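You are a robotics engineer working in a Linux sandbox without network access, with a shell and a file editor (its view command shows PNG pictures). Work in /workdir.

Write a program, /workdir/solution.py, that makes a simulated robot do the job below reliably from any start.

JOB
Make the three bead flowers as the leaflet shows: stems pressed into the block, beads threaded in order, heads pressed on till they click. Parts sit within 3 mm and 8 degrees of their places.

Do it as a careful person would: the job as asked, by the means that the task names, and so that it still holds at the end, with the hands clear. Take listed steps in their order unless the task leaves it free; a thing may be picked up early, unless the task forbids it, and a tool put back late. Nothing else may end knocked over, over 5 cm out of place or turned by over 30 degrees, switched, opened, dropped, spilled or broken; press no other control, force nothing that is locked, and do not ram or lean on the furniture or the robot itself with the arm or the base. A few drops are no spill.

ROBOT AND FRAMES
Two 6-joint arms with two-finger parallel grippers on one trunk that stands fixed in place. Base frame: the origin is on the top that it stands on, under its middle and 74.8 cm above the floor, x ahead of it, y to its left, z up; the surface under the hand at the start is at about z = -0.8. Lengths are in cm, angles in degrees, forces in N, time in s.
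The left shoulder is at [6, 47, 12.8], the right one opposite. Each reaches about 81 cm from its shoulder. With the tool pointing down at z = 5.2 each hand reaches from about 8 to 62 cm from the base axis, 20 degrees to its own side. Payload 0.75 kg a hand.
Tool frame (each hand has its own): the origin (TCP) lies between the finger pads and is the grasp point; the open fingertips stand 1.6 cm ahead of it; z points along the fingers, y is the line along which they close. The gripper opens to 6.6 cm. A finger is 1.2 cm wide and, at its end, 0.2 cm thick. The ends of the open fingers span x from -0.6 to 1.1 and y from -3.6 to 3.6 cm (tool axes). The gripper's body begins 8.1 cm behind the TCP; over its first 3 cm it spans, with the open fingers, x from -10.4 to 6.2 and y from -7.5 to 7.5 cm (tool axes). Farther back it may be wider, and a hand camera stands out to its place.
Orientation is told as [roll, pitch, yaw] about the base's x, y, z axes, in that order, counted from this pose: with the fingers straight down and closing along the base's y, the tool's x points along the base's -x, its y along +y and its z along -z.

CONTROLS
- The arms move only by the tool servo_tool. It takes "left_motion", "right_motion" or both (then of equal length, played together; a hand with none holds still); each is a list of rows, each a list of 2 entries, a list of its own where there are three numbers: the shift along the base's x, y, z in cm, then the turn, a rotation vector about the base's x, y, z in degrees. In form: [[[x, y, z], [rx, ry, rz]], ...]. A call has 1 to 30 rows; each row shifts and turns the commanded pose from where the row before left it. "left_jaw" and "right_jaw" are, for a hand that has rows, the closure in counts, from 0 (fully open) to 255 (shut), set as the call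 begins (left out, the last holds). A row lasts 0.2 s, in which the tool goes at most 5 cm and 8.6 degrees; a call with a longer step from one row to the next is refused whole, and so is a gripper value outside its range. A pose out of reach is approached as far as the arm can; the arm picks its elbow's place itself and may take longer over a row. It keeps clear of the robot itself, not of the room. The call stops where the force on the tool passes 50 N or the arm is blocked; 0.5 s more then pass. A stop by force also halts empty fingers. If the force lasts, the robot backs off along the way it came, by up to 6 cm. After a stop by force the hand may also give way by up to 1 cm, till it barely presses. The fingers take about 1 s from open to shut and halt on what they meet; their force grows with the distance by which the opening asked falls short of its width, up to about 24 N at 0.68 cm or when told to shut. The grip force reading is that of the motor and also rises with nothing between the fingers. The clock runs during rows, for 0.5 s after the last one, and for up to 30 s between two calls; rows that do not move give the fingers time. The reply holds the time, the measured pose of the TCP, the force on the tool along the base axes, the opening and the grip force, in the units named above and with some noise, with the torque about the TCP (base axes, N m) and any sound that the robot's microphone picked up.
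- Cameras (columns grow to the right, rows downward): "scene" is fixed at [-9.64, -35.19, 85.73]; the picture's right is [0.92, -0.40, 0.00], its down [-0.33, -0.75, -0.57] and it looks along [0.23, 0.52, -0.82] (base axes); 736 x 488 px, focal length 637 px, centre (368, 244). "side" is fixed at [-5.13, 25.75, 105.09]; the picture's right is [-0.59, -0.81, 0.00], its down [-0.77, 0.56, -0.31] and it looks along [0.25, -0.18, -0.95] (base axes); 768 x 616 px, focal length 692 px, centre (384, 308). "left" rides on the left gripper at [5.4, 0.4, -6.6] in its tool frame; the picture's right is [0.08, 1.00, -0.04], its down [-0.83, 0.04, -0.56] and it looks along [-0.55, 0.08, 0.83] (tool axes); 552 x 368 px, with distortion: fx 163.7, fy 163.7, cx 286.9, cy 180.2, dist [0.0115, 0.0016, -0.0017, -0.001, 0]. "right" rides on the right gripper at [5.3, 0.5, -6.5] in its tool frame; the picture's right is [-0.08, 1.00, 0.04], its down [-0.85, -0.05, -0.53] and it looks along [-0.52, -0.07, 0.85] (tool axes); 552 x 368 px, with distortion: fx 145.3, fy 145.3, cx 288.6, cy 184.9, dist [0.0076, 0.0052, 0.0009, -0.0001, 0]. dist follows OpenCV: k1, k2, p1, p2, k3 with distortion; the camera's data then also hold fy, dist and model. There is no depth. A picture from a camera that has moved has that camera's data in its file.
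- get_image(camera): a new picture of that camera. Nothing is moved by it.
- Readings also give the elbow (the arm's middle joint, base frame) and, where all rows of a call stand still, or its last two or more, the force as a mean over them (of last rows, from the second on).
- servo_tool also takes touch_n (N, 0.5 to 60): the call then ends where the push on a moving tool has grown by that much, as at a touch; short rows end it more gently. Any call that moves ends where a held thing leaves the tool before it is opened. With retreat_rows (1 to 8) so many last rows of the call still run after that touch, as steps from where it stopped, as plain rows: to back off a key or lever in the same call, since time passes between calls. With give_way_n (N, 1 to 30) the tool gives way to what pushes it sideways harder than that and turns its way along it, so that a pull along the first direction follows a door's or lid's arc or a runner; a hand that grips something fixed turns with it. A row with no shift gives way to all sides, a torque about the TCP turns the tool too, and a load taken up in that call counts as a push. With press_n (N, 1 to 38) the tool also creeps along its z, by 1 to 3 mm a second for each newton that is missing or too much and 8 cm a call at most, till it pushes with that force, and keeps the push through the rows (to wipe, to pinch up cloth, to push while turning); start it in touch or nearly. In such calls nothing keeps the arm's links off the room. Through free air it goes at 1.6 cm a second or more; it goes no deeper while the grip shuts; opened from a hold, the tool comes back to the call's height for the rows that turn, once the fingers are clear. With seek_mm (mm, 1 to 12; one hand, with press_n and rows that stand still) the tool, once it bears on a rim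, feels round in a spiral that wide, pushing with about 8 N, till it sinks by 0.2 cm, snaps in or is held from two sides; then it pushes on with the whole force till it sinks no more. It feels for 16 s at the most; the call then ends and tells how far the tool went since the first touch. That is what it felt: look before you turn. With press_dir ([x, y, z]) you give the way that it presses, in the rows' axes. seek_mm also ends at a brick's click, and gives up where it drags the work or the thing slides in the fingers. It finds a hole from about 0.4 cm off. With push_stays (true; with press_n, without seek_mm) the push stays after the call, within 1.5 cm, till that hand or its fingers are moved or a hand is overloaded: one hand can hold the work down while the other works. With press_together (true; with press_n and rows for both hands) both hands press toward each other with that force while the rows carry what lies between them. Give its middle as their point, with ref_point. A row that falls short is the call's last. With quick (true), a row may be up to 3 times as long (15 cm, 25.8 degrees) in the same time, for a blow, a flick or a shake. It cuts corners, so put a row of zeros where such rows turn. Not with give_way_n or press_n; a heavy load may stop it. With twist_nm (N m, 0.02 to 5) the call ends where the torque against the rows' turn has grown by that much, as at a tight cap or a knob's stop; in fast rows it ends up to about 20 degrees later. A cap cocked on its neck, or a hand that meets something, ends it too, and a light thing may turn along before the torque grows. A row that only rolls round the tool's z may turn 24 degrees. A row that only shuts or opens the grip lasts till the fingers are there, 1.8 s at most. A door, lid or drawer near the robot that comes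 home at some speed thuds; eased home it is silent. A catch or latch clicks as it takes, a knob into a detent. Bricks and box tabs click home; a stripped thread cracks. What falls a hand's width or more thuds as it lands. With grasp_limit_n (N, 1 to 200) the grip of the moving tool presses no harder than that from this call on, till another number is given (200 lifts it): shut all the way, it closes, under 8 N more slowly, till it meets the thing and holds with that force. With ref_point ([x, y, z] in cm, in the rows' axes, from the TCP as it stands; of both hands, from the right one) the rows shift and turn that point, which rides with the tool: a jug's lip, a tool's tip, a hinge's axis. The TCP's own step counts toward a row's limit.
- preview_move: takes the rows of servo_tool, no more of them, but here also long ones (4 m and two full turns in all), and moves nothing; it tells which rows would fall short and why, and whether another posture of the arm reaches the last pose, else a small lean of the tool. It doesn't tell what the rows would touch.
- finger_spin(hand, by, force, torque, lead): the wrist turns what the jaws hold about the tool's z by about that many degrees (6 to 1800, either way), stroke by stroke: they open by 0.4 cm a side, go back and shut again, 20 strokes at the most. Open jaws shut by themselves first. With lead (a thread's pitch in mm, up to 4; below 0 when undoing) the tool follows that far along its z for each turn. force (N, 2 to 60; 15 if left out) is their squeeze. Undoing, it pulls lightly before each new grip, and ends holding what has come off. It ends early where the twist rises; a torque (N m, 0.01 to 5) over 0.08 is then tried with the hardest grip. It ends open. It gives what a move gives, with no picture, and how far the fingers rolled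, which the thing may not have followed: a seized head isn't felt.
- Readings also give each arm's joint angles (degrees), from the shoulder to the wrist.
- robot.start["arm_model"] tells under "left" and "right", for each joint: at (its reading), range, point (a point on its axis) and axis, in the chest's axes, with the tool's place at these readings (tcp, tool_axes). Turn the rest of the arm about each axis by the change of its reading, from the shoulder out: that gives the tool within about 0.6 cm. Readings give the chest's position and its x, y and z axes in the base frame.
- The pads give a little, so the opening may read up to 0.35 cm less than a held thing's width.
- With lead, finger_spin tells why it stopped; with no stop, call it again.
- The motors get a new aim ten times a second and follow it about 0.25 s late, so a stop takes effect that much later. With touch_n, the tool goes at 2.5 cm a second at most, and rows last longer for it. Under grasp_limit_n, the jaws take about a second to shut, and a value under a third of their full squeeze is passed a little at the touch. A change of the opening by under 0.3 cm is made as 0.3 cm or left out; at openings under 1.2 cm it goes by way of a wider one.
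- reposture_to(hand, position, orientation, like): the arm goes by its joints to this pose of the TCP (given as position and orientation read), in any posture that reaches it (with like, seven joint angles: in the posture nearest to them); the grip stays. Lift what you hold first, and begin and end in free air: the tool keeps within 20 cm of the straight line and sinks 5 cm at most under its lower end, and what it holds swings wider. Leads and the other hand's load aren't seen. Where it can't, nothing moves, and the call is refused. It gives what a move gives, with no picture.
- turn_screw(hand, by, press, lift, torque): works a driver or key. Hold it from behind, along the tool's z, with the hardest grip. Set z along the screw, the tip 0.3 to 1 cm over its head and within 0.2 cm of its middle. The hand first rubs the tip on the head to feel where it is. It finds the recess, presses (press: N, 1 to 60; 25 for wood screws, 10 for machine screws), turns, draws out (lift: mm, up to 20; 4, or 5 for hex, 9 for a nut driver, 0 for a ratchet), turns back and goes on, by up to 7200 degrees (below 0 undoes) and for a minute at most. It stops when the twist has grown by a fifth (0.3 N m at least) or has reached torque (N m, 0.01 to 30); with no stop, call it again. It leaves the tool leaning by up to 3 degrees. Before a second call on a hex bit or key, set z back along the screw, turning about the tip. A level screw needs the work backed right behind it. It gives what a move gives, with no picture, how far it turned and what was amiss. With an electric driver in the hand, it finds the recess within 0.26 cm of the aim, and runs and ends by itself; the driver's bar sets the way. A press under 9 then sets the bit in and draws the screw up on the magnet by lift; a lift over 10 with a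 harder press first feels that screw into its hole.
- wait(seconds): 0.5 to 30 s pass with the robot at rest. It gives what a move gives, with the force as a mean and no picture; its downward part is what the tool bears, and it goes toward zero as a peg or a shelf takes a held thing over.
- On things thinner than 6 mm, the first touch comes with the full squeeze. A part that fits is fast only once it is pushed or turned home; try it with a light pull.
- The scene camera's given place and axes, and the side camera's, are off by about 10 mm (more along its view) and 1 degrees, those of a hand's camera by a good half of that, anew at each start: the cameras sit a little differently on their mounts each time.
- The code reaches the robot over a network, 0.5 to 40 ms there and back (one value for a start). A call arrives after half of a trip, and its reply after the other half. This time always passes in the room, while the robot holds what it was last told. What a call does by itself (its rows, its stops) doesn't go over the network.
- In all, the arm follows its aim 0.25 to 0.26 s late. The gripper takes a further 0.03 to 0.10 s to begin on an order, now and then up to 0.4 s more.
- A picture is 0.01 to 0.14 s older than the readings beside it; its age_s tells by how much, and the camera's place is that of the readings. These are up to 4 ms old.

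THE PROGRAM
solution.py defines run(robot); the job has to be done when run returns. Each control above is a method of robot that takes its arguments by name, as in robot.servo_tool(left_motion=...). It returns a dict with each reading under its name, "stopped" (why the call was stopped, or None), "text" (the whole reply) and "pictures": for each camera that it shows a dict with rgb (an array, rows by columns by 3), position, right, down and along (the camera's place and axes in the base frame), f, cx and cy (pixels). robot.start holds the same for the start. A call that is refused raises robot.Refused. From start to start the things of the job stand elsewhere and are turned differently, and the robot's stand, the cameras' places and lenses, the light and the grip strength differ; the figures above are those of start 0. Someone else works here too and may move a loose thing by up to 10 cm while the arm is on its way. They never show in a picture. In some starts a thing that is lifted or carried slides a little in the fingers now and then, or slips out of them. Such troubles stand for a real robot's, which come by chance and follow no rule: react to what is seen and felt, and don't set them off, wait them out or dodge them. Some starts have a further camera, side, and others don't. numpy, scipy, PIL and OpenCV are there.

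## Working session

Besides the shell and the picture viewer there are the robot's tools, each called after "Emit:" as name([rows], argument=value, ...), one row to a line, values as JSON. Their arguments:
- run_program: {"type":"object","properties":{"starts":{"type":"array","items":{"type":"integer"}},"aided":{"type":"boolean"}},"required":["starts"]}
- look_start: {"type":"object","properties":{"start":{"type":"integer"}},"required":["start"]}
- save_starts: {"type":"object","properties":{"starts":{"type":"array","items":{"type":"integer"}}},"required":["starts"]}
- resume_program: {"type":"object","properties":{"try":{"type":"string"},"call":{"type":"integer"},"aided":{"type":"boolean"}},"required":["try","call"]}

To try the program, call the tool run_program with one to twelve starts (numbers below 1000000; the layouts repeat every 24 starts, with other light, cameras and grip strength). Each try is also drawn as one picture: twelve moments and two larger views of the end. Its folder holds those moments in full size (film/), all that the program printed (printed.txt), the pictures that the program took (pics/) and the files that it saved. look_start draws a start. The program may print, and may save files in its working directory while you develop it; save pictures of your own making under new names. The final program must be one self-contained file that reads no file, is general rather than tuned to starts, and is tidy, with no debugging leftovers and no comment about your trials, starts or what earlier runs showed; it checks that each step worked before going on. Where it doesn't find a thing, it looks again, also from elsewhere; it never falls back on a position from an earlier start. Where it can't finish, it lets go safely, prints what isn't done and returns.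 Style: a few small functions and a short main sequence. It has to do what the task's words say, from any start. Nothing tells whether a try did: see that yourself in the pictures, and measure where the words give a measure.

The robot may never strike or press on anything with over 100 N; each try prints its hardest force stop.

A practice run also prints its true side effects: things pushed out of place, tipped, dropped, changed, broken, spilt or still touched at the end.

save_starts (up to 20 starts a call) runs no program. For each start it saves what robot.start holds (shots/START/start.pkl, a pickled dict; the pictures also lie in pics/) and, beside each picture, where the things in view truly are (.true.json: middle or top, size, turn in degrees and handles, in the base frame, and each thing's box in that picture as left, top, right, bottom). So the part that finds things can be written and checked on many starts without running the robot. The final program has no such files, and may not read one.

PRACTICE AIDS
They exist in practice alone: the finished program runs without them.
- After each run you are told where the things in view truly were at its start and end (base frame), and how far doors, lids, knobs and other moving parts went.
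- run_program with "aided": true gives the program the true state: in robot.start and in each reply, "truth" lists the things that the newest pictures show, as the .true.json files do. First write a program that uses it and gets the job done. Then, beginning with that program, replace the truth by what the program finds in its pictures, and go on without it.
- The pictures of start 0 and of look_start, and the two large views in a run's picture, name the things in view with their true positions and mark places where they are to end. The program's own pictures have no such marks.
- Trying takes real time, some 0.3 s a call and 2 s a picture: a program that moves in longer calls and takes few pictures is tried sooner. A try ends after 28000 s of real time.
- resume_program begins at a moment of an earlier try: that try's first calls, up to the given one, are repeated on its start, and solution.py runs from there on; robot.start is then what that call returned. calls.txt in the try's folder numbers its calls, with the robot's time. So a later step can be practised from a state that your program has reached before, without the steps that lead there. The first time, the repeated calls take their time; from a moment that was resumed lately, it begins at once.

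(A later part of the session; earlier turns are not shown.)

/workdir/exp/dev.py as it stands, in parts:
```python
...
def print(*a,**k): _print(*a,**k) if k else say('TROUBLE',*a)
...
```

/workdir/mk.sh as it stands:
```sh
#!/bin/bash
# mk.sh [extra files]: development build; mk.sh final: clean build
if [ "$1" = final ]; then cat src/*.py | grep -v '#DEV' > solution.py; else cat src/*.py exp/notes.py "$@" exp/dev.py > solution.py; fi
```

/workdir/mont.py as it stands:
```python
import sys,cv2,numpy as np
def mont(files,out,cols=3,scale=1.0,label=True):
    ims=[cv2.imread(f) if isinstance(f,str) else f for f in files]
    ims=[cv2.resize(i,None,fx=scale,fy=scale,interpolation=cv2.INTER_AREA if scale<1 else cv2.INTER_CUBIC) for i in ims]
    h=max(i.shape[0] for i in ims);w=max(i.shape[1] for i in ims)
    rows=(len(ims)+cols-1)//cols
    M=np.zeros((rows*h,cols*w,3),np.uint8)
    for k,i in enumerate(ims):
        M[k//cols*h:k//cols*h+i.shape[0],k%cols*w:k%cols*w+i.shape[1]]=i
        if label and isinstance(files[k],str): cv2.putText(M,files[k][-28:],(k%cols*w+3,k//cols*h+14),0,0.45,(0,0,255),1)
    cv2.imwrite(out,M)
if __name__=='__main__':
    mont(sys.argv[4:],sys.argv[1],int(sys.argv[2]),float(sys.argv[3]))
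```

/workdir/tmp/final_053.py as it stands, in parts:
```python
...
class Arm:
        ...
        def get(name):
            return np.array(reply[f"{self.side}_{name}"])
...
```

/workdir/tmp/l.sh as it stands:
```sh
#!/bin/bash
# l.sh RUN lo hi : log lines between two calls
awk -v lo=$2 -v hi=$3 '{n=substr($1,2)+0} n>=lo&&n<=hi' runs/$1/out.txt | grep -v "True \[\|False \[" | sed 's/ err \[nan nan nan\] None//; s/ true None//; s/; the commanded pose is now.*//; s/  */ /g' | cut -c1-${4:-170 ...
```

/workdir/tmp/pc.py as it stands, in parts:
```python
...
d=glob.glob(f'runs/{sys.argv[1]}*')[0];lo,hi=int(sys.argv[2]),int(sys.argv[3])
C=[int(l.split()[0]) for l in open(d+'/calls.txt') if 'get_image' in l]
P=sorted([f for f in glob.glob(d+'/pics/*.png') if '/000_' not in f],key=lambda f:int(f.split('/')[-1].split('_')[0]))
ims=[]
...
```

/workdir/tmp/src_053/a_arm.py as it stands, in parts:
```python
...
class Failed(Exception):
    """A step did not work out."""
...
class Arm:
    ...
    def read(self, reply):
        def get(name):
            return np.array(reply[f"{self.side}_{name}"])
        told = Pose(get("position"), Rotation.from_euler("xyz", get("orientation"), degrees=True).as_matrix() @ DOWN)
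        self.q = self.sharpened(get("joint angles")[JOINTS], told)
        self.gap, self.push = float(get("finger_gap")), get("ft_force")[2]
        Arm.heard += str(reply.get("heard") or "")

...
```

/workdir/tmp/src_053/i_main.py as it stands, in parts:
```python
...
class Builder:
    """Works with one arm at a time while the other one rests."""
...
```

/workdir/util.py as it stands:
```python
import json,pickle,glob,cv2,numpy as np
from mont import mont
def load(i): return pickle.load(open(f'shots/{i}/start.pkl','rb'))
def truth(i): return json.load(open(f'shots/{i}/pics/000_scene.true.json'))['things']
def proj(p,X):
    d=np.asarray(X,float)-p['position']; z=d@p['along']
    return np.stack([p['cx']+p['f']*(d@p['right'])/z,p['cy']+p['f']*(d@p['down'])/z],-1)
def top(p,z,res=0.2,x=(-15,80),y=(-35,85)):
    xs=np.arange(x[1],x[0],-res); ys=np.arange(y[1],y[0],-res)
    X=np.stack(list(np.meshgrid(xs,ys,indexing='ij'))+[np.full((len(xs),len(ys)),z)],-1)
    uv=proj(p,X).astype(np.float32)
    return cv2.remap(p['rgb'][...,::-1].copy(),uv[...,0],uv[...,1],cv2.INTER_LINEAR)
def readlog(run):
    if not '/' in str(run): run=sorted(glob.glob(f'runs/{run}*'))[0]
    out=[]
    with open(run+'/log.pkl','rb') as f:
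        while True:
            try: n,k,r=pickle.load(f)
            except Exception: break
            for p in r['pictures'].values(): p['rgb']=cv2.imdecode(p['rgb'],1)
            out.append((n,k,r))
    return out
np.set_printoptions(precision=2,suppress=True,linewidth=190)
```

View /workdir/tmp/b.png

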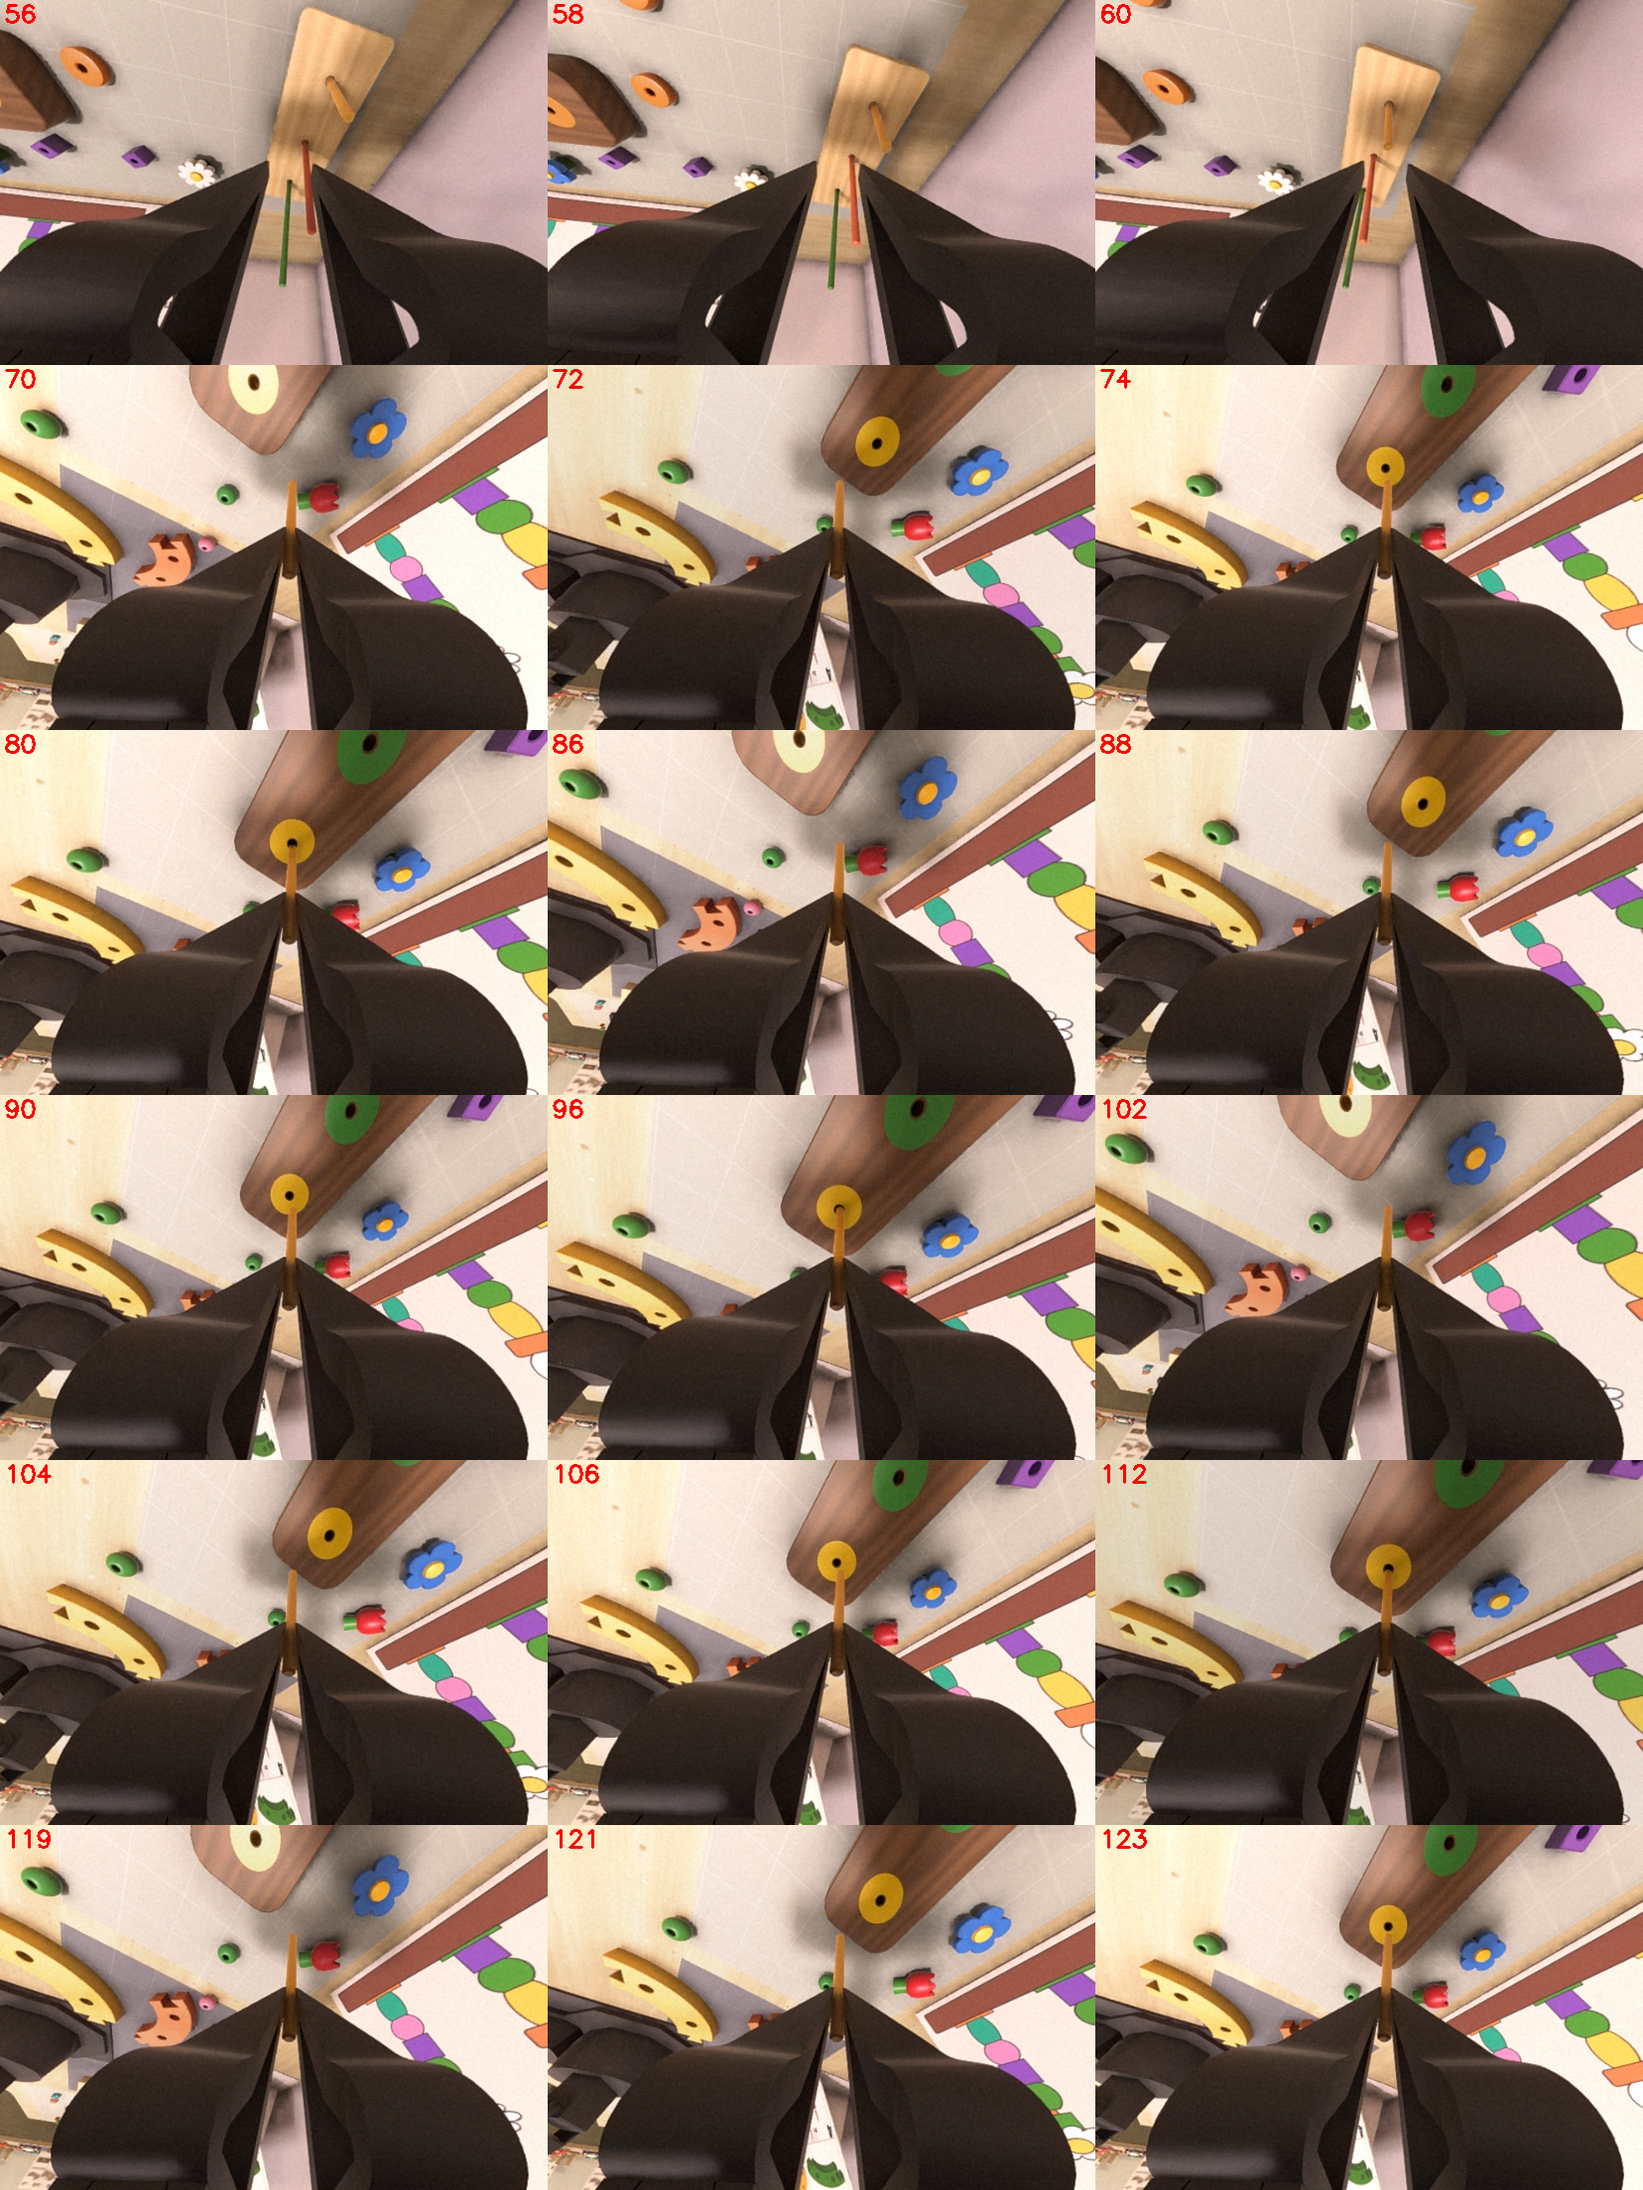

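```bash
cd /workdir && cat > exp/e_stop.py <<'E'


_mount=mount
def mount(*a):
    try: _mount(*a)
    finally: raise KeyError('enough')
E
./mk.sh exp/e_stop.py
```

```text
(no output)
```

Emit:
run_program(starts=[314], aided=true)

```text
start 314: the program ran to its end; ended at 123 s after 90 calls; force stops 0; side effects: none; picture: runs/060_start314/film.png
truly, at the start (base frame, cm): flower block middle [29.8, 7.4, 1.2], turned 86.0 degrees; round bead middle [48.0, 35.5, 0.7], turned 52.0 degrees; disc bead middle [28.9, 23.5, 0.2], turned -7.0 degrees; round bead middle [30.6, -21.9, 0.7], turned 121.0 degrees; cube bead middle [38.8, 23.1, 0.6], turned 108.0 degrees; round bead middle [30.4, -11.5, 0.7], turned -14.0 degrees; barrel bead middle [16.7, 21.7, 0.9], turned -62.0 degrees; disc bead middle [21.3, 26.8, 0.2], turned 8.0 degrees; round bead middle [12.1, 11.6, 0.7], turned -12.0 degrees; barrel bead middle [8.4, 0.5, 0.9], turned -136.0 degrees; round bead middle [21.7, 13.3, 0.7], turned 90.0 degrees; cube bead middle [37.9, 13.2, 0.6], turned -154.0 degrees; round bead middle [12.8, -14.5, 0.7], turned 177.0 degrees; short stem middle [28.1, 45.8, 4.9], turned 124.0 degrees; forget-me-not head middle [40.0, 3.2, 1.1], turned 86.0 degrees; long stem middle [40.5, 42.9, 7.3], turned -103.0 degrees
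truly, at the end (base frame, cm): flower block middle [29.8, 7.4, 1.2], turned 86.0 degrees; round bead middle [48.0, 35.5, 0.7], turned 52.0 degrees; disc bead middle [28.9, 23.5, 0.2], turned -7.0 degrees; round bead middle [30.6, -21.9, 0.7], turned 121.0 degrees; cube bead middle [38.8, 23.1, 0.6], turned 108.0 degrees; round bead middle [30.4, -11.5, 0.7], turned -14.0 degrees; barrel bead middle [16.7, 21.7, 0.9], turned -62.0 degrees; disc bead middle [21.3, 26.8, 0.2], turned 8.0 degrees; round bead middle [12.1, 11.6, 0.7], turned -12.0 degrees; barrel bead middle [8.4, 0.5, 0.9], turned -136.0 degrees; round bead middle [21.7, 13.3, 0.7], turned 90.0 degrees; cube bead middle [37.9, 13.2, 0.6], turned -154.0 degrees; round bead middle [12.8, -14.5, 0.7], turned 177.0 degrees; short stem middle [29.3, 0.2, 5.4], turned 66.0 degrees; forget-me-not head middle [40.0, 3.2, 1.1], turned 86.0 degrees; long stem middle [40.0, 43.2, 7.3], turned -102.0 degrees
```

```bash
cd /workdir && cp tmp/final_053.py solution.py; sh tmp/l.sh 060_start314 0 400 200 | head -70; cat src/c_cal.py
```

```text
[52 62s] block 0.97
[52 62s] block 0.82
[52 62s] block 0.97
[52 62s] block 0.82
[52 62s] green stem [40.44 42.74 -0.11] 1.99 0.88 0.97
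[52 62s] orange stem [34.45 44.21 -0.13] 0.24 0.78 0.41
[52 62s] orange stem [28.36 45.71 -0.97] 0.57 0.55 0.38
[52 62s] yellow stem [28.44 45.66 -0.04] 0.16 0.78 0.60
[52 62s] red head [38.58 -7.28 0.41] 77.74 0.78 1.68
[52 62s] blue head [39.94 2.97 -0.67] 0.05 0.85 1.97
[52 62s] white head [40.53 30.27 -0.55] 0.03 0.89 1.75
[52 62s] green bead [48.12 35.26 -0.59] 0.02 0.86 2.53
[52 62s] green bead [ 30.2 -11.84 -0.64] 0.01 0.71 2.39
[52 62s] orange bead [28.88 23.42 -0.48] 0.01 0.88 2.28
[52 62s] pink bead [ 30.34 -22.19 -0.62] 0.02 0.84 2.64
[52 62s] pink bead [21.63 13.28 -0.54] 0.01 0.85 2.52
[52 62s] purple bead [37.85 12.99 -0.61] 0.08 0.89 2.55
[52 62s] green bead [ 30.2 -11.84 -0.64] 0.01 0.71 2.39
[52 62s] green bead [ 12.51 -14.47 -0.58] 0.02 0.80 2.28
[52 62s] yellow bead [16.68 21.68 -0.52] 0.03 0.81 2.20
[52 62s] orange bead [21.31 26.72 -0.5 ] 0.01 0.87 1.99
[52 62s] teal bead [ 8.22 0.53 -0.56] 0.03 0.74 2.43
[52 62s] pink bead [21.63 13.28 -0.54] 0.01 0.85 2.52
[52 62s] purple bead [38.83 22.89 -0.62] 0.04 0.89 2.35
[52 62s] green bead [ 30.2 -11.84 -0.64] 0.01 0.71 2.39
[52 62s] white bead [12.01 11.62 -0.59] 0.01 0.77 1.61
[52 62s] SCENE scale 1.04 table -0.62 missing [] lying ['red head'] [0, 0, 0]
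[52 62s] MOVE yellow stem left mount 1.97 [28.58 45.68 8.21] 10 -> [29.17 -0.08 8.68] 10
[60 93s] see 3 moved [ 0.02 -0. 0.01] lean 0.28 cert 0.82 err [ 0.34 -0.13 -0.21] 0
[66 99s] grip miss [ 0.03 -0.02 -0.07] gap 0.48 0.61 push 2.70 err [ 0.24 -0.13 -0.21] 0
[74 109s] hold 3 mid [ 0. 0.02 -0.02] turn [-0.2 0.4 0. ] cert 0.93 err [-0.06 -0.15 -0.14] 1
[74 109s] column [-0.02 0.01 0.02] lean [0. 0.] share 0.94 [1. 1.] err
[80 114s] OVER (0, 0) col [ 0.01 -0.02] miss [0.06 0.11 0.41]
[87 119s] probe -0.12/2 -0.29/1 -0.65/0 -0.95/0 -1.35/0 -1.58/0 -1.90/-1
[88 120s] in [ 0.04 -0.04 0.07] push 1.40 gap 0.48 err [-0.09 -0.13 -0.26] 1 ([29.8, 7.4, 1.2], 86.0, 0)
[90 122s] CRASH 
 File "solution.py", line 1923, in run
 builder.add(part)
 ~~~~~~~~~~~^^^^^^
 File "solution.py", line 1893, in add
 self.handle(part)
 ~~~~~~~~~~~^^^^^^
 File "solution.py", line 1884, in handle
 self.advance(part, tried)
 ~~~~~~~~~~~~^^^^^^^^^^^^^
 File "solution.py", line 1855, in advance
 return mount(move.arm, room, flower, move)
 File "solution.py", line 1987, in mount
 finally: raise KeyError('enough')
 ^^^^^^^^^^^^^^^^^^^^^^^^
KeyError: 'enough'

[90 122s] real time 136.14 cpu 28.72


# ---------------------------------------------------------------- calibration

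class Matches:
    """Spots that show in two pictures each: the two views and the two rays in their cameras' axes."""

    def __init__(self, views):
        self.views, found = views, []
        features = [self.features(view) for view in views]
        for (i, (rays_i, looks_i)), (j, (rays_j, looks_j)) in itertools.combinations(enumerate(features), 2):
            if min(len(rays_i), len(rays_j)) < 2:
                continue
            apart = np.sqrt(np.maximum(2 - 2 * looks_i @ looks_j.T, 0))
            best, two = apart.argmin(1), np.partition(apart, 1, axis=1)
            sure = (two[:, 0] < 0.75 * two[:, 1]) & (apart.argmin(0)[best] == np.arange(len(best)))
            found += [((i, j), (rays_i[k], rays_j[best[k]])) for k in np.flatnonzero(sure)]
        self.pairs, self.rays = map(np.array, zip(*found))

    @staticmethod
    def features(view):
        sift = cv2.SIFT_create(contrastThreshold=0.015, enable_precise_upscale=True)
        spots, looks = sift.detectAndCompute(cv2.cvtColor(view.rgb, cv2.COLOR_RGB2GRAY),
                                             1 - cv2.dilate(view.hidden, np.ones((11, 11))))
        small = [i for i, spot in enumerate(spots) if spot.size < 12]
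        if not small:
            return [], []
        return view.local_rays([spots[i].pt for i in small]), np.sqrt(looks / looks.sum(1, keepdims=True))[small]

    def lines(self, cameras):
        origins = np.array([camera.p for camera in cameras])[self.pairs]
        rays = np.einsum("nkij,nkj->nki", np.array([camera.R for camera in cameras])[self.pairs], self.rays)
        return origins[:, 0], origins[:, 1], rays[:, 0], rays[:, 1]

    def misses(self, cameras):
        """Angles by which the two rays of each match pass each other."""
        a, b, u, v = self.lines(cameras)
        base = unit(a - b)
        return np.degrees(np.sum(np.cross(u, v) * base, 1) / np.hypot(norm(np.cross(u, base)), norm(np.cross(v, base))))

    def points(self):
        """The places of the spots whose rays meet clearly."""
        cameras = [view.pose for view in self.views]
        a, b, u, v = self.lines(cameras)
        normal = np.cross(u, v)
        depth = np.sum(np.cross(b - a, v) * normal, 1) / np.sum(normal * normal, 1)
        return (a + depth[:, None] * u)[(abs(self.misses(cameras)) < 0.15) & (norm(normal) > 0.15) & (depth > 10)]


def calibrate(arms, matches):
    """Finds the joint offsets and camera mounts with which the rays of all matches meet."""
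    spread = np.tile(np.repeat([2.0, 1.5, 3.0, 0.5, 0.5], [1, 2, 3, 3, 3]), len(arms))

    def misses(x):
        for arm, own in zip(arms, np.split(x * spread, len(arms))):
            arm.offsets, arm.mount = own[:6], Pose(arm.told_mount.p + own[6:9], turn(own[9:]) @ arm.told_mount.R)
        return matches.misses([view.arm.tool(view.q + view.arm.offsets) * view.arm.mount for view in matches.views])

    x, eye = np.zeros(len(spread)), np.eye(len(spread))
    for scale in (4, 3, 2, 1.2, 0.7, 0.4, 0.25, 0.15, 0.15, 0.15):
        miss, step = misses(x), np.zeros(len(x))
        slopes = np.stack([(misses(x + 1e-3 * nudge) - miss) / 1e-3 for nudge in eye], 1)
        for _ in range(4):
            weights = 1 / (1 + ((miss + slopes @ step) / scale) ** 2) / scale
            step = -np.linalg.lstsq(np.r_[slopes * weights[:, None], eye], np.r_[miss * weights, x], rcond=None)[0]
        x = x + step
    if np.sum(abs(misses(x)) < 0.15) < max(100, 0.1 * len(miss)):
        raise Failed("the hand cameras' pictures do not fit together")
    for arm in arms:
        balance_colours(arm, [view for view in matches.views if view.arm is arm])
    for view in matches.views:
        view.follow_arm()


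def balance_colours(arm, views):
    """Takes a camera's colour cast from its grey fingers."""
    pixels = np.median([view.rgb[views[0].hidden > 0] for view in views], 0)
    gains = FINGER_GREY / pixels[pixels.sum(1) <= np.percentile(pixels.sum(1), 60)].mean(0)
    arm.balance = gains / gains.min()
```

```bash
cd /workdir && cat > solution.py <<'E'
def run(robot):
    s=robot.start
    print({k:v for k,v in s.items() if k.startswith('left_') and 'elbow' not in k},s.get('heard'))
    for c in('left','scene'):
        r=robot.get_image(camera=c)
        print([(t['name'],t['centre'],t['yaw'],t['tilt'],t['foot_top_z']) for t in r['truth'] if 'block' in t['name'] or 'short' in t['name']])
E
```

```text
(no output)
```

Emit:
resume_program(try="053_start314", call=83, aided=true)

```text
start 314: the program ran to its end; ended at 114 s after 2 calls; force stops 0; side effects: fl short is still touched; picture: runs/061_start314/film.png
truly, at the start (base frame, cm): flower block middle [29.8, 7.4, 1.2], turned 86.0 degrees; round bead middle [48.0, 35.5, 0.7], turned 52.0 degrees; disc bead middle [28.9, 23.5, 0.2], turned -7.0 degrees; round bead middle [30.6, -21.9, 0.7], turned 121.0 degrees; cube bead middle [38.8, 23.1, 0.6], turned 108.0 degrees; round bead middle [30.4, -11.5, 0.7], turned -14.0 degrees; barrel bead middle [16.7, 21.7, 0.9], turned -62.0 degrees; disc bead middle [21.3, 26.8, 0.2], turned 8.0 degrees; round bead middle [12.1, 11.6, 0.7], turned -12.0 degrees; barrel bead middle [8.4, 0.5, 0.9], turned -136.0 degrees; round bead middle [21.7, 13.3, 0.7], turned 90.0 degrees; cube bead middle [37.9, 13.2, 0.6], turned -154.0 degrees; round bead middle [12.8, -14.5, 0.7], turned 177.0 degrees; short stem middle [28.1, 45.8, 4.9], turned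 124.0 degrees; forget-me-not head middle [40.0, 3.2, 1.1], turned 86.0 degrees; long stem middle [40.5, 42.9, 7.3], turned -103.0 degrees
truly, at the end (base frame, cm): flower block middle [29.8, 7.4, 1.2], turned 86.0 degrees; round bead middle [48.0, 35.5, 0.7], turned 52.0 degrees; disc bead middle [28.9, 23.5, 0.2], turned -7.0 degrees; round bead middle [30.6, -21.9, 0.7], turned 121.0 degrees; cube bead middle [38.8, 23.1, 0.6], turned 108.0 degrees; round bead middle [30.4, -11.5, 0.7], turned -14.0 degrees; barrel bead middle [16.7, 21.7, 0.9], turned -62.0 degrees; disc bead middle [21.3, 26.8, 0.2], turned 8.0 degrees; round bead middle [12.1, 11.6, 0.7], turned -12.0 degrees; barrel bead middle [8.4, 0.5, 0.9], turned -136.0 degrees; round bead middle [21.7, 13.3, 0.7], turned 90.0 degrees; cube bead middle [37.9, 13.2, 0.6], turned -154.0 degrees; round bead middle [12.8, -14.5, 0.7], turned 177.0 degrees; short stem middle [29.3, 0.1, 7.5], turned 69.0 degrees; forget-me-not head middle [40.0, 3.2, 1.1], turned 86.0 degrees; long stem middle [39.9, 43.1, 7.3], turned -103.0 degrees
{'left_position': [29.54, 0.08, 11.13], 'left_orientation': [-1.6, -10.4, -58.0], 'left_ft_force': [-0.7, -0.2, 6.7], 'left_wrist_torque': [0.13, 0.11, -0.01], 'left_finger_gap': 0.48, 'left_grasp_force': 30.8, 'left_joint angles': [63.1, 28.1, 0.0, 72.8, 0.7, 68.6, 4.7]} None
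[('flower block', [29.8, 7.4, 1.2], 86.0, 0, [-0.4, 2.9]), ('short stem', [29.3, 0.1, 7.5], 69.0, 1, [2.8, 12.2])]
[('flower block', [29.8, 7.4, 1.2], 86.0, 0, [-0.4, 2.9]), ('short stem', [29.3, 0.1, 7.5], 69.0, 1, [2.8, 12.2])]
```

```bash
cd /workdir && cp tmp/final_053.py solution.py; ls runs/061*/pics | tail -5; python - <<'E'
import sys;sys.path.insert(0,'.')
from util import *
d='runs/053_start314'
C=[int(l.split()[0]) for l in open(d+'/calls.txt') if 'get_image' in l]
P=sorted([f for f in glob.glob(d+'/pics/*.png') if '/000_' not in f],key=lambda f:int(f.split('/')[-1].split('_')[0]))
ims=[]
def crop(f,c):
    im=cv2.resize(cv2.imread(f)[84:144,265:325],(240,240),interpolation=cv2.INTER_CUBIC);cv2.putText(im,str(c),(4,18),0,.6,(0,0,255),2);ims.append(im)
for i,(c,f) in enumerate(zip(C,P)):
    if 70<c<620 and c-C[i-1]==6 and C[i+1]-c>2: crop(f,c)
crop(sorted(glob.glob('runs/061*/pics/*left.png'))[-1],'83 res')
mont(ims,'tmp/b.png',7)
E
```

```text
099_left.json
099_left.png
100_scene.json
100_scene.png
```

View /workdir/tmp/b.png

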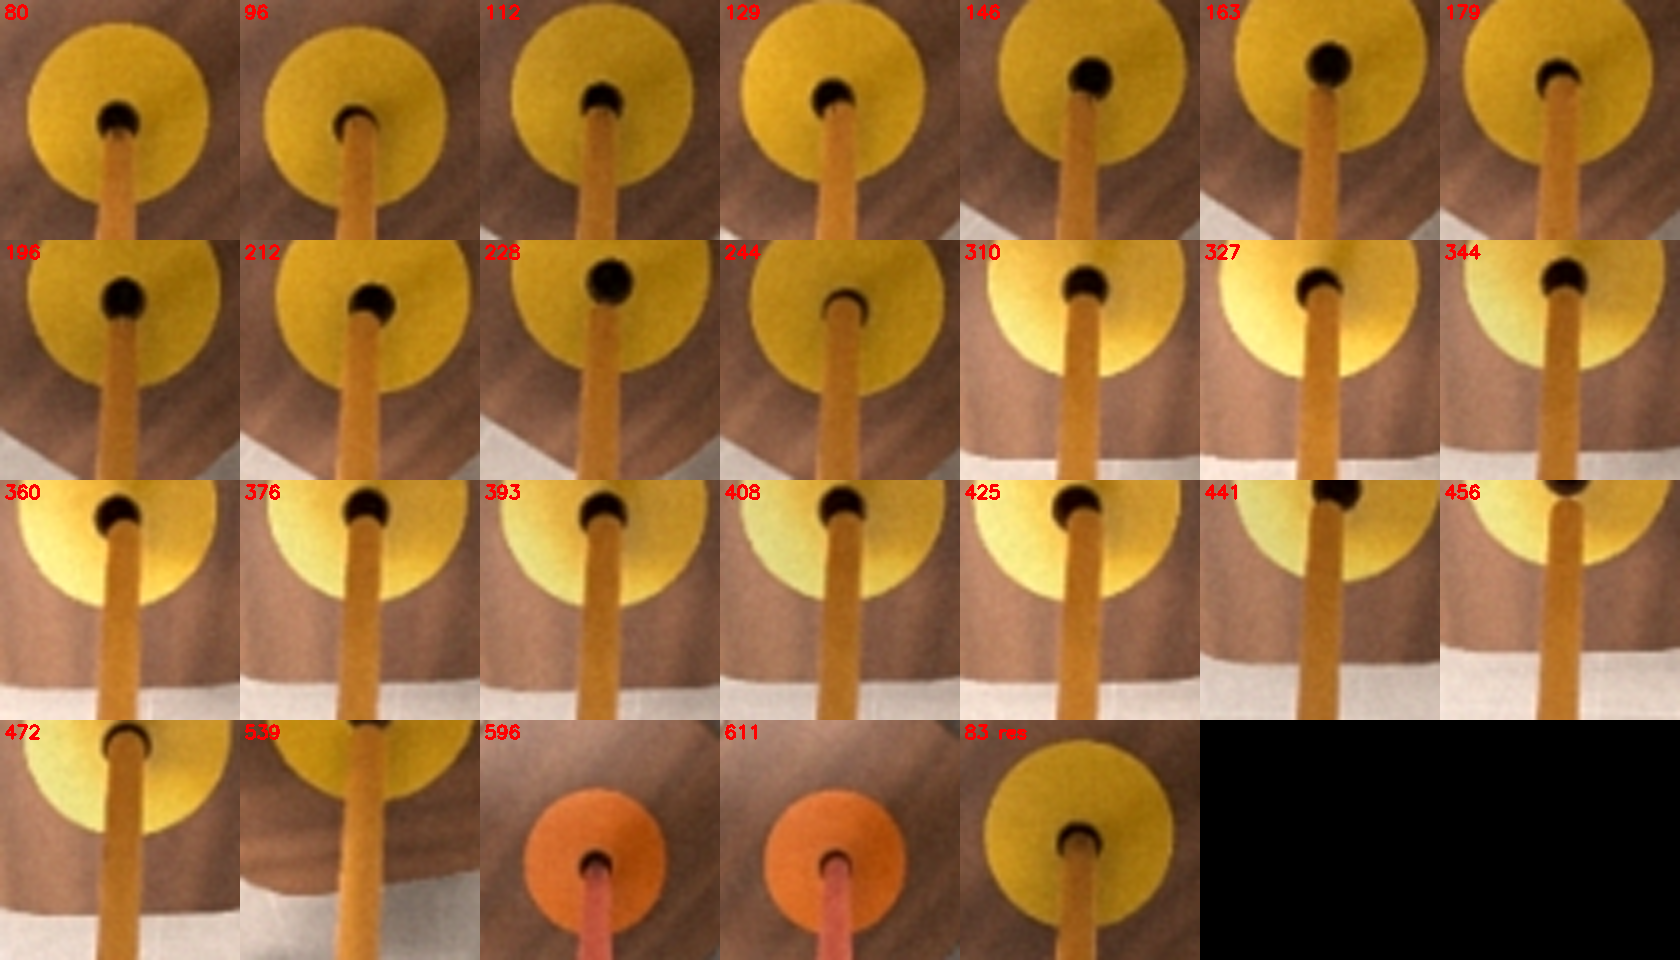

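```bash
cd /workdir; cat > tmp/pk3.py <<'E'
import glob,re,collections,sys
H=collections.defaultdict(collections.Counter);L=[]
for f in sorted(sum([glob.glob(f'runs/{r}_*/out.txt') for r in sys.argv[1:]],[])):
    for blk in open(f).read().split('MOVE ')[1:]:
        h=blk.split('\n')[0]
        if ' mount ' not in h: continue
        n=blk.count(' probe ')
        if n: H[h.split()[1]][n]+=1
        if n>=4: L.append((f[5:-8],h[:20],n,re.findall(r'\[(\d+) ',blk.split('\n')[1])[:1]))
for k in H: print(k,sorted(H[k].items()))
for l in L: print(l)
E
python tmp/pk3.py 038 041 043 044 047 048 051 052
```

```text
stem [(1, 196), (2, 27), (3, 5), (5, 1)]
bead [(1, 835), (2, 29), (3, 8), (6, 2), (8, 1), (9, 1)]
head [(1, 208), (2, 5), (4, 1)]
('038_start163', 'purple bead left mou', 6, ['458'])
('041_start168', 'white head right mou', 4, ['882'])
('043_start187', 'purple bead left mou', 9, ['505'])
('044_start199', 'purple bead right mo', 6, ['569'])
('047_start243', 'purple bead left mou', 8, ['524'])
('052_start304', 'yellow stem left mou', 5, ['60'])
```

```bash
cd /workdir; cmp solution.py tmp/final_053.py; sh tmp/l.sh 052_start304 60 165 170 | grep -v column; echo; sh tmp/l.sh 047_start243 524 680 150 | grep -v column | head -30; python - <<'E'
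import glob,re
import numpy as np
W=[]
for f in sorted(sum([glob.glob(f'runs/{r}_*/out.txt') for r in '038 041 043 044 047 048 051 052'.split()],[])):
    for blk in open(f).read().split('MOVE ')[1:]:
        h=blk.split('\n')[0]
        if ' mount ' in h and 'stem' in h:
            P=[l.split('probe')[1].split() for l in blk.split('\n') if ' probe ' in l]
            if len(P)>1: W.append([p[-1] for p in P[:-1]])
print(W)
E
```

```text
[60 89s] see 3 moved [ 0.05 -0. 0.1 ] lean 0.63 cert 0.78 err [ 0. 0.09 -0.23] 0
[66 95s] grip miss [ 0.04 0.02 -0.21] gap 0.51 0.75 push 1.00 err [ 0. 0.19 -0.23] 1
[76 104s] hold 3 mid [-0.04 -0.07 -0.01] turn [-1. 0.2 0. ] cert 0.88 err [ 0.18 0.09 -0.33] 1
[82 109s] OVER (0, 0) col [-0.02 -0. ] miss [-0.11 0.06 0.33]
[84 111s] probe -0.07/-0 -0.21/5
[92 116s] hold 3 mid [-0.01 0. -0. ] turn [0.1 0. 0. ] cert 0.90 err [ 0.09 0.09 -0.3 ] 1
[98 121s] OVER (-0.1, 0) col [-0. 0.01] miss [-0.01 0.16 0.28]
[100 123s] probe -0.12/2 -0.13/6
[108 129s] hold 3 mid [ 0.04 -0.02 0.02] turn [-0.4 0.9 0. ] cert 0.92 err [ 0.09 0.17 -0.24] 1
[114 133s] OVER (-0.03, 0) col [ 0.02 -0.01] miss [-0.07 0.15 0.29]
[116 135s] probe -0.11/-0 -0.17/5
[124 140s] hold 3 mid [ 0.03 -0. 0.01] turn [0. 0.7 0. ] cert 0.89 err [ 0.09 0.13 -0.3 ] 2
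[130 145s] OVER (-0.06, 0.1) col [ 0.02 -0. ] miss [0.04 0.07 0.33]
[132 147s] probe -0.15/0 -0.20/8
[140 153s] hold 3 mid [ 0.06 -0.02 0.03] turn [-0.3 1.2 0. ] cert 0.89 err [-0.03 0.18 -0.32] 3
[146 157s] OVER (-0.06, -0.1) col [-0.01 -0.01] miss [-0.01 0.02 0.24]
[153 163s] probe -0.11/-1 -0.36/3 -0.67/0 -1.02/-0 -1.39/-1 -1.67/0 -1.95/0
[154 163s] in [-0.07 0.06 -0.02] push 1.90 gap 0.51 err [-0.05 0.11 -0.34] 1 ([32.6, 27.2, 0.8], -92.0, 0)
[156 166s] MOVE yellow stem left shift 0.75 PRESS -> [33.38 34.72 11.88] 0
[163 172s] sits 3 moved [ 0.02 -0.03 0.09] lean 0.18 cert 0.64 err [ 0.09 0.11 -0.24] 0

[524 546s] see 3 moved [ 0.06 -0.02 -0.05] lean 0.02 cert 0.72
[530 552s] grip miss [-0.1 0.15 -0.11] gap 1.97 2.09 push 2.80
[538 560s] hold 3 mid [-0.22 -0.02 0.18] turn [0.7 0.4 1.4] cert 0.85
[544 565s] OVER (0, 0) col [ 0.04 -0.04] miss [-0.08 0.08 0.28]
[546 567s] probe -0.16/1 -0.20/5
[554 573s] hold 3 mid [-0.04 0. 0.05] turn [0.3 0.6 0.3] cert 0.83
[560 577s] OVER (-0.1, 0) col [ 0.02 -0.02] miss [0.01 0.01 0.28]
[563 580s] probe -0.06/-1 -0.17/3 -0.19/7
[571 586s] hold 3 mid [ 0.11 -0. 0.21] turn [-0. 0.4 -0. ] cert 0.64
[577 590s] OVER (-0.03, 0) col [ 0. -0.01] miss [0. 0.03 0.21]
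[579 592s] probe -0.10/1 -0.09/6
[587 598s] hold 3 mid [0.06 0.01 0.18] turn [-0.4 0.4 -0.4] cert 0.79
[593 602s] OVER (-0.06, 0.1) col [ 0.03 -0.03] miss [-0.02 0.05 0.29]
[595 604s] probe -0.14/0 -0.16/5
[603 610s] hold 3 mid [-0.02 0. 0.03] turn [-0.1 0.4 -0.1] cert 0.80
[609 614s] OVER (-0.06, -0.1) col [ 0.04 -0.01] miss [ 0.06 -0.04 0.26]
[612 617s] probe -0.08/1 -0.24/4 -0.26/8
[620 623s] hold 3 mid [-0.01 0. 0.01] turn [-0.1 0.3 -0.1] cert 0.80
[626 627s] OVER (0.12, 0) col [-0.02 0.01] miss [-0.02 0.03 0.3 ]
[629 630s] probe -0.13/-0 -0.31/4 -0.32/7
[637 636s] hold 3 mid [-0. 0. 0.] turn [-0.2 0.1 -0.2] cert 0.80
[643 640s] OVER (-0.18, 0) col [-0.02 -0.01] miss [0.05 0.05 0.36]
[646 643s] probe -0.11/-0 -0.28/3 -0.29/6
[654 649s] hold 3 mid [-0. 0. -0.] turn [ 0. 0. -0.1] cert 0.80
[660 653s] OVER (0.08, 0.13) col [0.01 0. ] miss [0.05 0. 0.33]
[667 659s] probe -0.08/1 -0.38/1 -0.51/2 -0.88/1 -1.21/0 -1.45/2 -1.78/1
[668 660s] in [ 0.1 -0.14 0.16] push 2.20 gap 1.97
[676 667s] sits 3 moved [-0.01 0.09 -0.03] lean 0.35 cert 0.82
[676 667s] MOVE green bead left mount 1.66 [25.88 11.35 1.42] 0 -> [28.55 22.89 13.41] 0
[['-0.09/8'], ['-0.14/6'], ['-0.20/5'], ['-0.23/5'], ['-0.20/8'], ['-0.15/7', '-0.09/5'], ['-0.07/8'], ['-0.05/11'], ['0.00/9'], ['-0.04/8'], ['-0.19/9'], ['-0.02/5'], ['-0.15/5'], ['-0.22/7'], ['-0.28/10'], ['-0.11/6'], ['-0.18/11'], ['-0.22/7'], ['-0.07/9'], ['-0.25/6', '-0.24/5'], ['-0.05/9'], ['-0.08/9', '-0.11/7'], ['-0.26/8'], ['-0.21/10'], ['0.03/7'], ['-0.16/8'], ['-0.25/7', '-0.26/8'], ['-0.16/6', '-0.29/8'], ['-0.29/8'], ['-0.19/8'], ['0.05/6'], ['-0.21/5', '-0.13/6', '-0.17/5', '-0.20/8'], ['-0.05/5']]
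```

```bash
cd /workdir && cat > exp/e_peck.py <<'E'


PECKS=[(0.6,0)]*7+PECKS
_add=Builder.add
def add(s,part):
    if part.sort!='stem': raise Failed('enough')
    _add(s,part)
Builder.add=add
E
./mk.sh exp/e_peck.py
```

```text
(no output)
```

Emit:
run_program(starts=[314], aided=true)

```text
start 314: the program ran to its end; ended at 530 s after 590 calls; force stops 0; side effects: none; picture: runs/062_start314/film.png
truly, at the start (base frame, cm): flower block middle [29.8, 7.4, 1.2], turned 86.0 degrees; round bead middle [48.0, 35.5, 0.7], turned 52.0 degrees; disc bead middle [28.9, 23.5, 0.2], turned -7.0 degrees; round bead middle [30.6, -21.9, 0.7], turned 121.0 degrees; cube bead middle [38.8, 23.1, 0.6], turned 108.0 degrees; round bead middle [30.4, -11.5, 0.7], turned -14.0 degrees; barrel bead middle [16.7, 21.7, 0.9], turned -62.0 degrees; disc bead middle [21.3, 26.8, 0.2], turned 8.0 degrees; round bead middle [12.1, 11.6, 0.7], turned -12.0 degrees; barrel bead middle [8.4, 0.5, 0.9], turned -136.0 degrees; round bead middle [21.7, 13.3, 0.7], turned 90.0 degrees; cube bead middle [37.9, 13.2, 0.6], turned -154.0 degrees; round bead middle [12.8, -14.5, 0.7], turned 177.0 degrees; short stem middle [28.1, 45.8, 4.9], turned 124.0 degrees; forget-me-not head middle [40.0, 3.2, 1.1], turned 86.0 degrees; long stem middle [40.5, 42.9, 7.3], turned -103.0 degrees
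truly, at the end (base frame, cm): flower block middle [29.8, 7.5, 1.2], turned 86.0 degrees; round bead middle [48.0, 35.5, 0.7], turned 52.0 degrees; disc bead middle [28.9, 23.5, 0.2], turned -7.0 degrees; round bead middle [30.6, -21.9, 0.7], turned 121.0 degrees; cube bead middle [38.8, 23.1, 0.6], turned 108.0 degrees; round bead middle [30.4, -11.5, 0.7], turned -14.0 degrees; barrel bead middle [16.7, 21.7, 0.9], turned -62.0 degrees; disc bead middle [21.3, 26.8, 0.2], turned 8.0 degrees; round bead middle [12.1, 11.6, 0.7], turned -12.0 degrees; barrel bead middle [8.4, 0.5, 0.9], turned -136.0 degrees; round bead middle [21.7, 13.3, 0.7], turned 90.0 degrees; cube bead middle [37.9, 13.2, 0.6], turned -154.0 degrees; round bead middle [12.8, -14.5, 0.7], turned 177.0 degrees; short stem middle [29.2, 0.2, 5.3], turned 70.0 degrees; forget-me-not head middle [40.0, 3.2, 1.1], turned 86.0 degrees; long stem middle [29.8, 7.5, 7.7], turned -166.0 degrees
```

```bash
cd /workdir && cp tmp/final_053.py solution.py; cat > tmp/pw.sh <<'E'
grep -h "probe\|MOVE\|TROUBLE\| hold " runs/$1/out.txt | sed 's/  */ /g; s/.*hold 3 mid \(\[[^]]*\]\).*err/\1 err/; s/.*probe/probe/' | awk '/err/{printf "%s ",$0;next}{print}' | cut -c1-140
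E
sh tmp/pw.sh 062_start314
```

```text
[52 62s] MOVE yellow stem left mount 1.97 [28.58 45.65 8.26] 10 -> [29.09 -0.12 8.73] 10
[ 0.02 -0.1 0.01] err [-0.21 -0.2 -0.08] 1 probe -0.03/-0 -0.06/3 -0.09/6
[ 0.13 -0.01 0.1 ] err [-0.19 -0.12 -0.2 ] 1 probe -0.16/2 -0.16/3 -0.15/7
[ 0.01 0.01 -0.02] err [-0.16 -0.17 -0.19] 2 probe 0.06/0 -0.20/1 -0.24/7
[ 0.02 -0. -0.06] err [-0.24 -0.07 -0.22] 4 probe 0.00/0 -0.20/4 -0.19/7
[ 0.03 -0. -0.06] err [-0.24 -0.06 -0.16] 6 probe 0.20/-2 0.04/1 -0.09/3 -0.09/7
[ 0.01 -0. -0.04] err [-0.22 -0.1 -0.1 ] 7 probe 0.39/2 0.06/1 -0.09/3 -0.14/10
[ 0.01 -0.01 -0.04] err [-0.24 -0.04 -0.09] 8 probe 0.38/-1 0.10/-1 -0.07/2 -0.10/4 -0.11/8
[ 0.02 0. -0.07] err [-0.24 -0.03 -0.02] 10 probe -0.02/1 -0.05/4 -0.07/7
[ 0.01 0. -0.03] err [-0.26 0.04 -0.01] 11 probe 0.24/0 -0.01/1 -0.17/0 -0.42/1 -0.72/0 -1.08/1 -1.32/0
[230 233s] MOVE yellow stem left shift 1.46 PRESS -> [29.17 -0.23 11.96] 0
[249 250s] MOVE orange stem left mount 1.50 [34.78 44.19 11.75] 0 -> [30.38 14.28 12.32] 0
[ 0.01 -0.02 -0. ] err [nan nan nan] None probe 0.05/1 -0.24/2 -0.23/8
[ 0. 0. -0.02] err [nan nan nan] None probe -0.03/-0 -0.21/-0 -0.22/7
[ 0.01 0. -0.02] err [nan nan nan] None probe -0.04/-1 -0.21/3 -0.22/9
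[-0. 0.01 -0.04] err [nan nan nan] None probe -0.05/1 -0.10/9
[ 0.01 -0. -0.02] err [nan nan nan] None probe -0.12/4 -0.12/8
[ 0.01 -0. -0.01] err [nan nan nan] None probe -0.02/0 -0.11/8
[ 0. -0.01 -0.01] err [nan nan nan] None probe 0.02/-1 -0.11/6
[ 0. 0. -0.01] err [nan nan nan] None probe -0.08/1 -0.39/2 -0.66/1 -1.00/1 -1.31/0 -1.59/-0 -1.86/1
[401 372s] MOVE orange stem left shift 0.75 PRESS -> [30.36 14.27 15.6 ] 0
[419 388s] MOVE green stem left mount 1.51 [41.11 42.51 12.93] 0 -> [29.77 7.04 13.52] 2
[-0.01 0.26 0. ] err [-0.15 -0.14 -0.1 ] 1 probe -0.06/0 -0.14/8
[ 0. -0. -0.01] err [-0.15 -0.16 -0.12] 0 probe -0.01/1 -0.05/9
[-0.01 0. -0.01] err [-0.06 -0.19 -0.13] 1 probe -0.06/-2 -0.10/6
[ 0.01 -0. -0.02] err [-0.12 -0.19 -0.08] 2 probe 0.30/0 -0.03/2 -0.03/9
[ 0. 0. -0.02] err [-0.1 -0.15 -0.1 ] 2 probe 0.23/1 -0.04/2 -0.05/8
[ 0. 0. -0.01] err [-0.04 -0.13 -0.03] 3 probe 0.02/4 -0.02/9
[-0. -0. -0.01] err [-0.12 -0.2 -0.08] 4 probe 0.19/0 0.07/5
[-0. -0. -0.] err [-0.1 -0.1 -0.09] 4 probe -0.04/0 -0.26/-0 -0.54/0 -0.78/0 -0.96/1 -1.28/2 -1.56/1
[570 510s] MOVE green stem left shift 0.75 PRESS -> [29.79 7.02 16.72] 0
[588 526s] TROUBLE Stopped: enough. Not mounted: green bead, orange bead, pink bead, teal bead, pink bead, purple bead, green bead, purple b
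```

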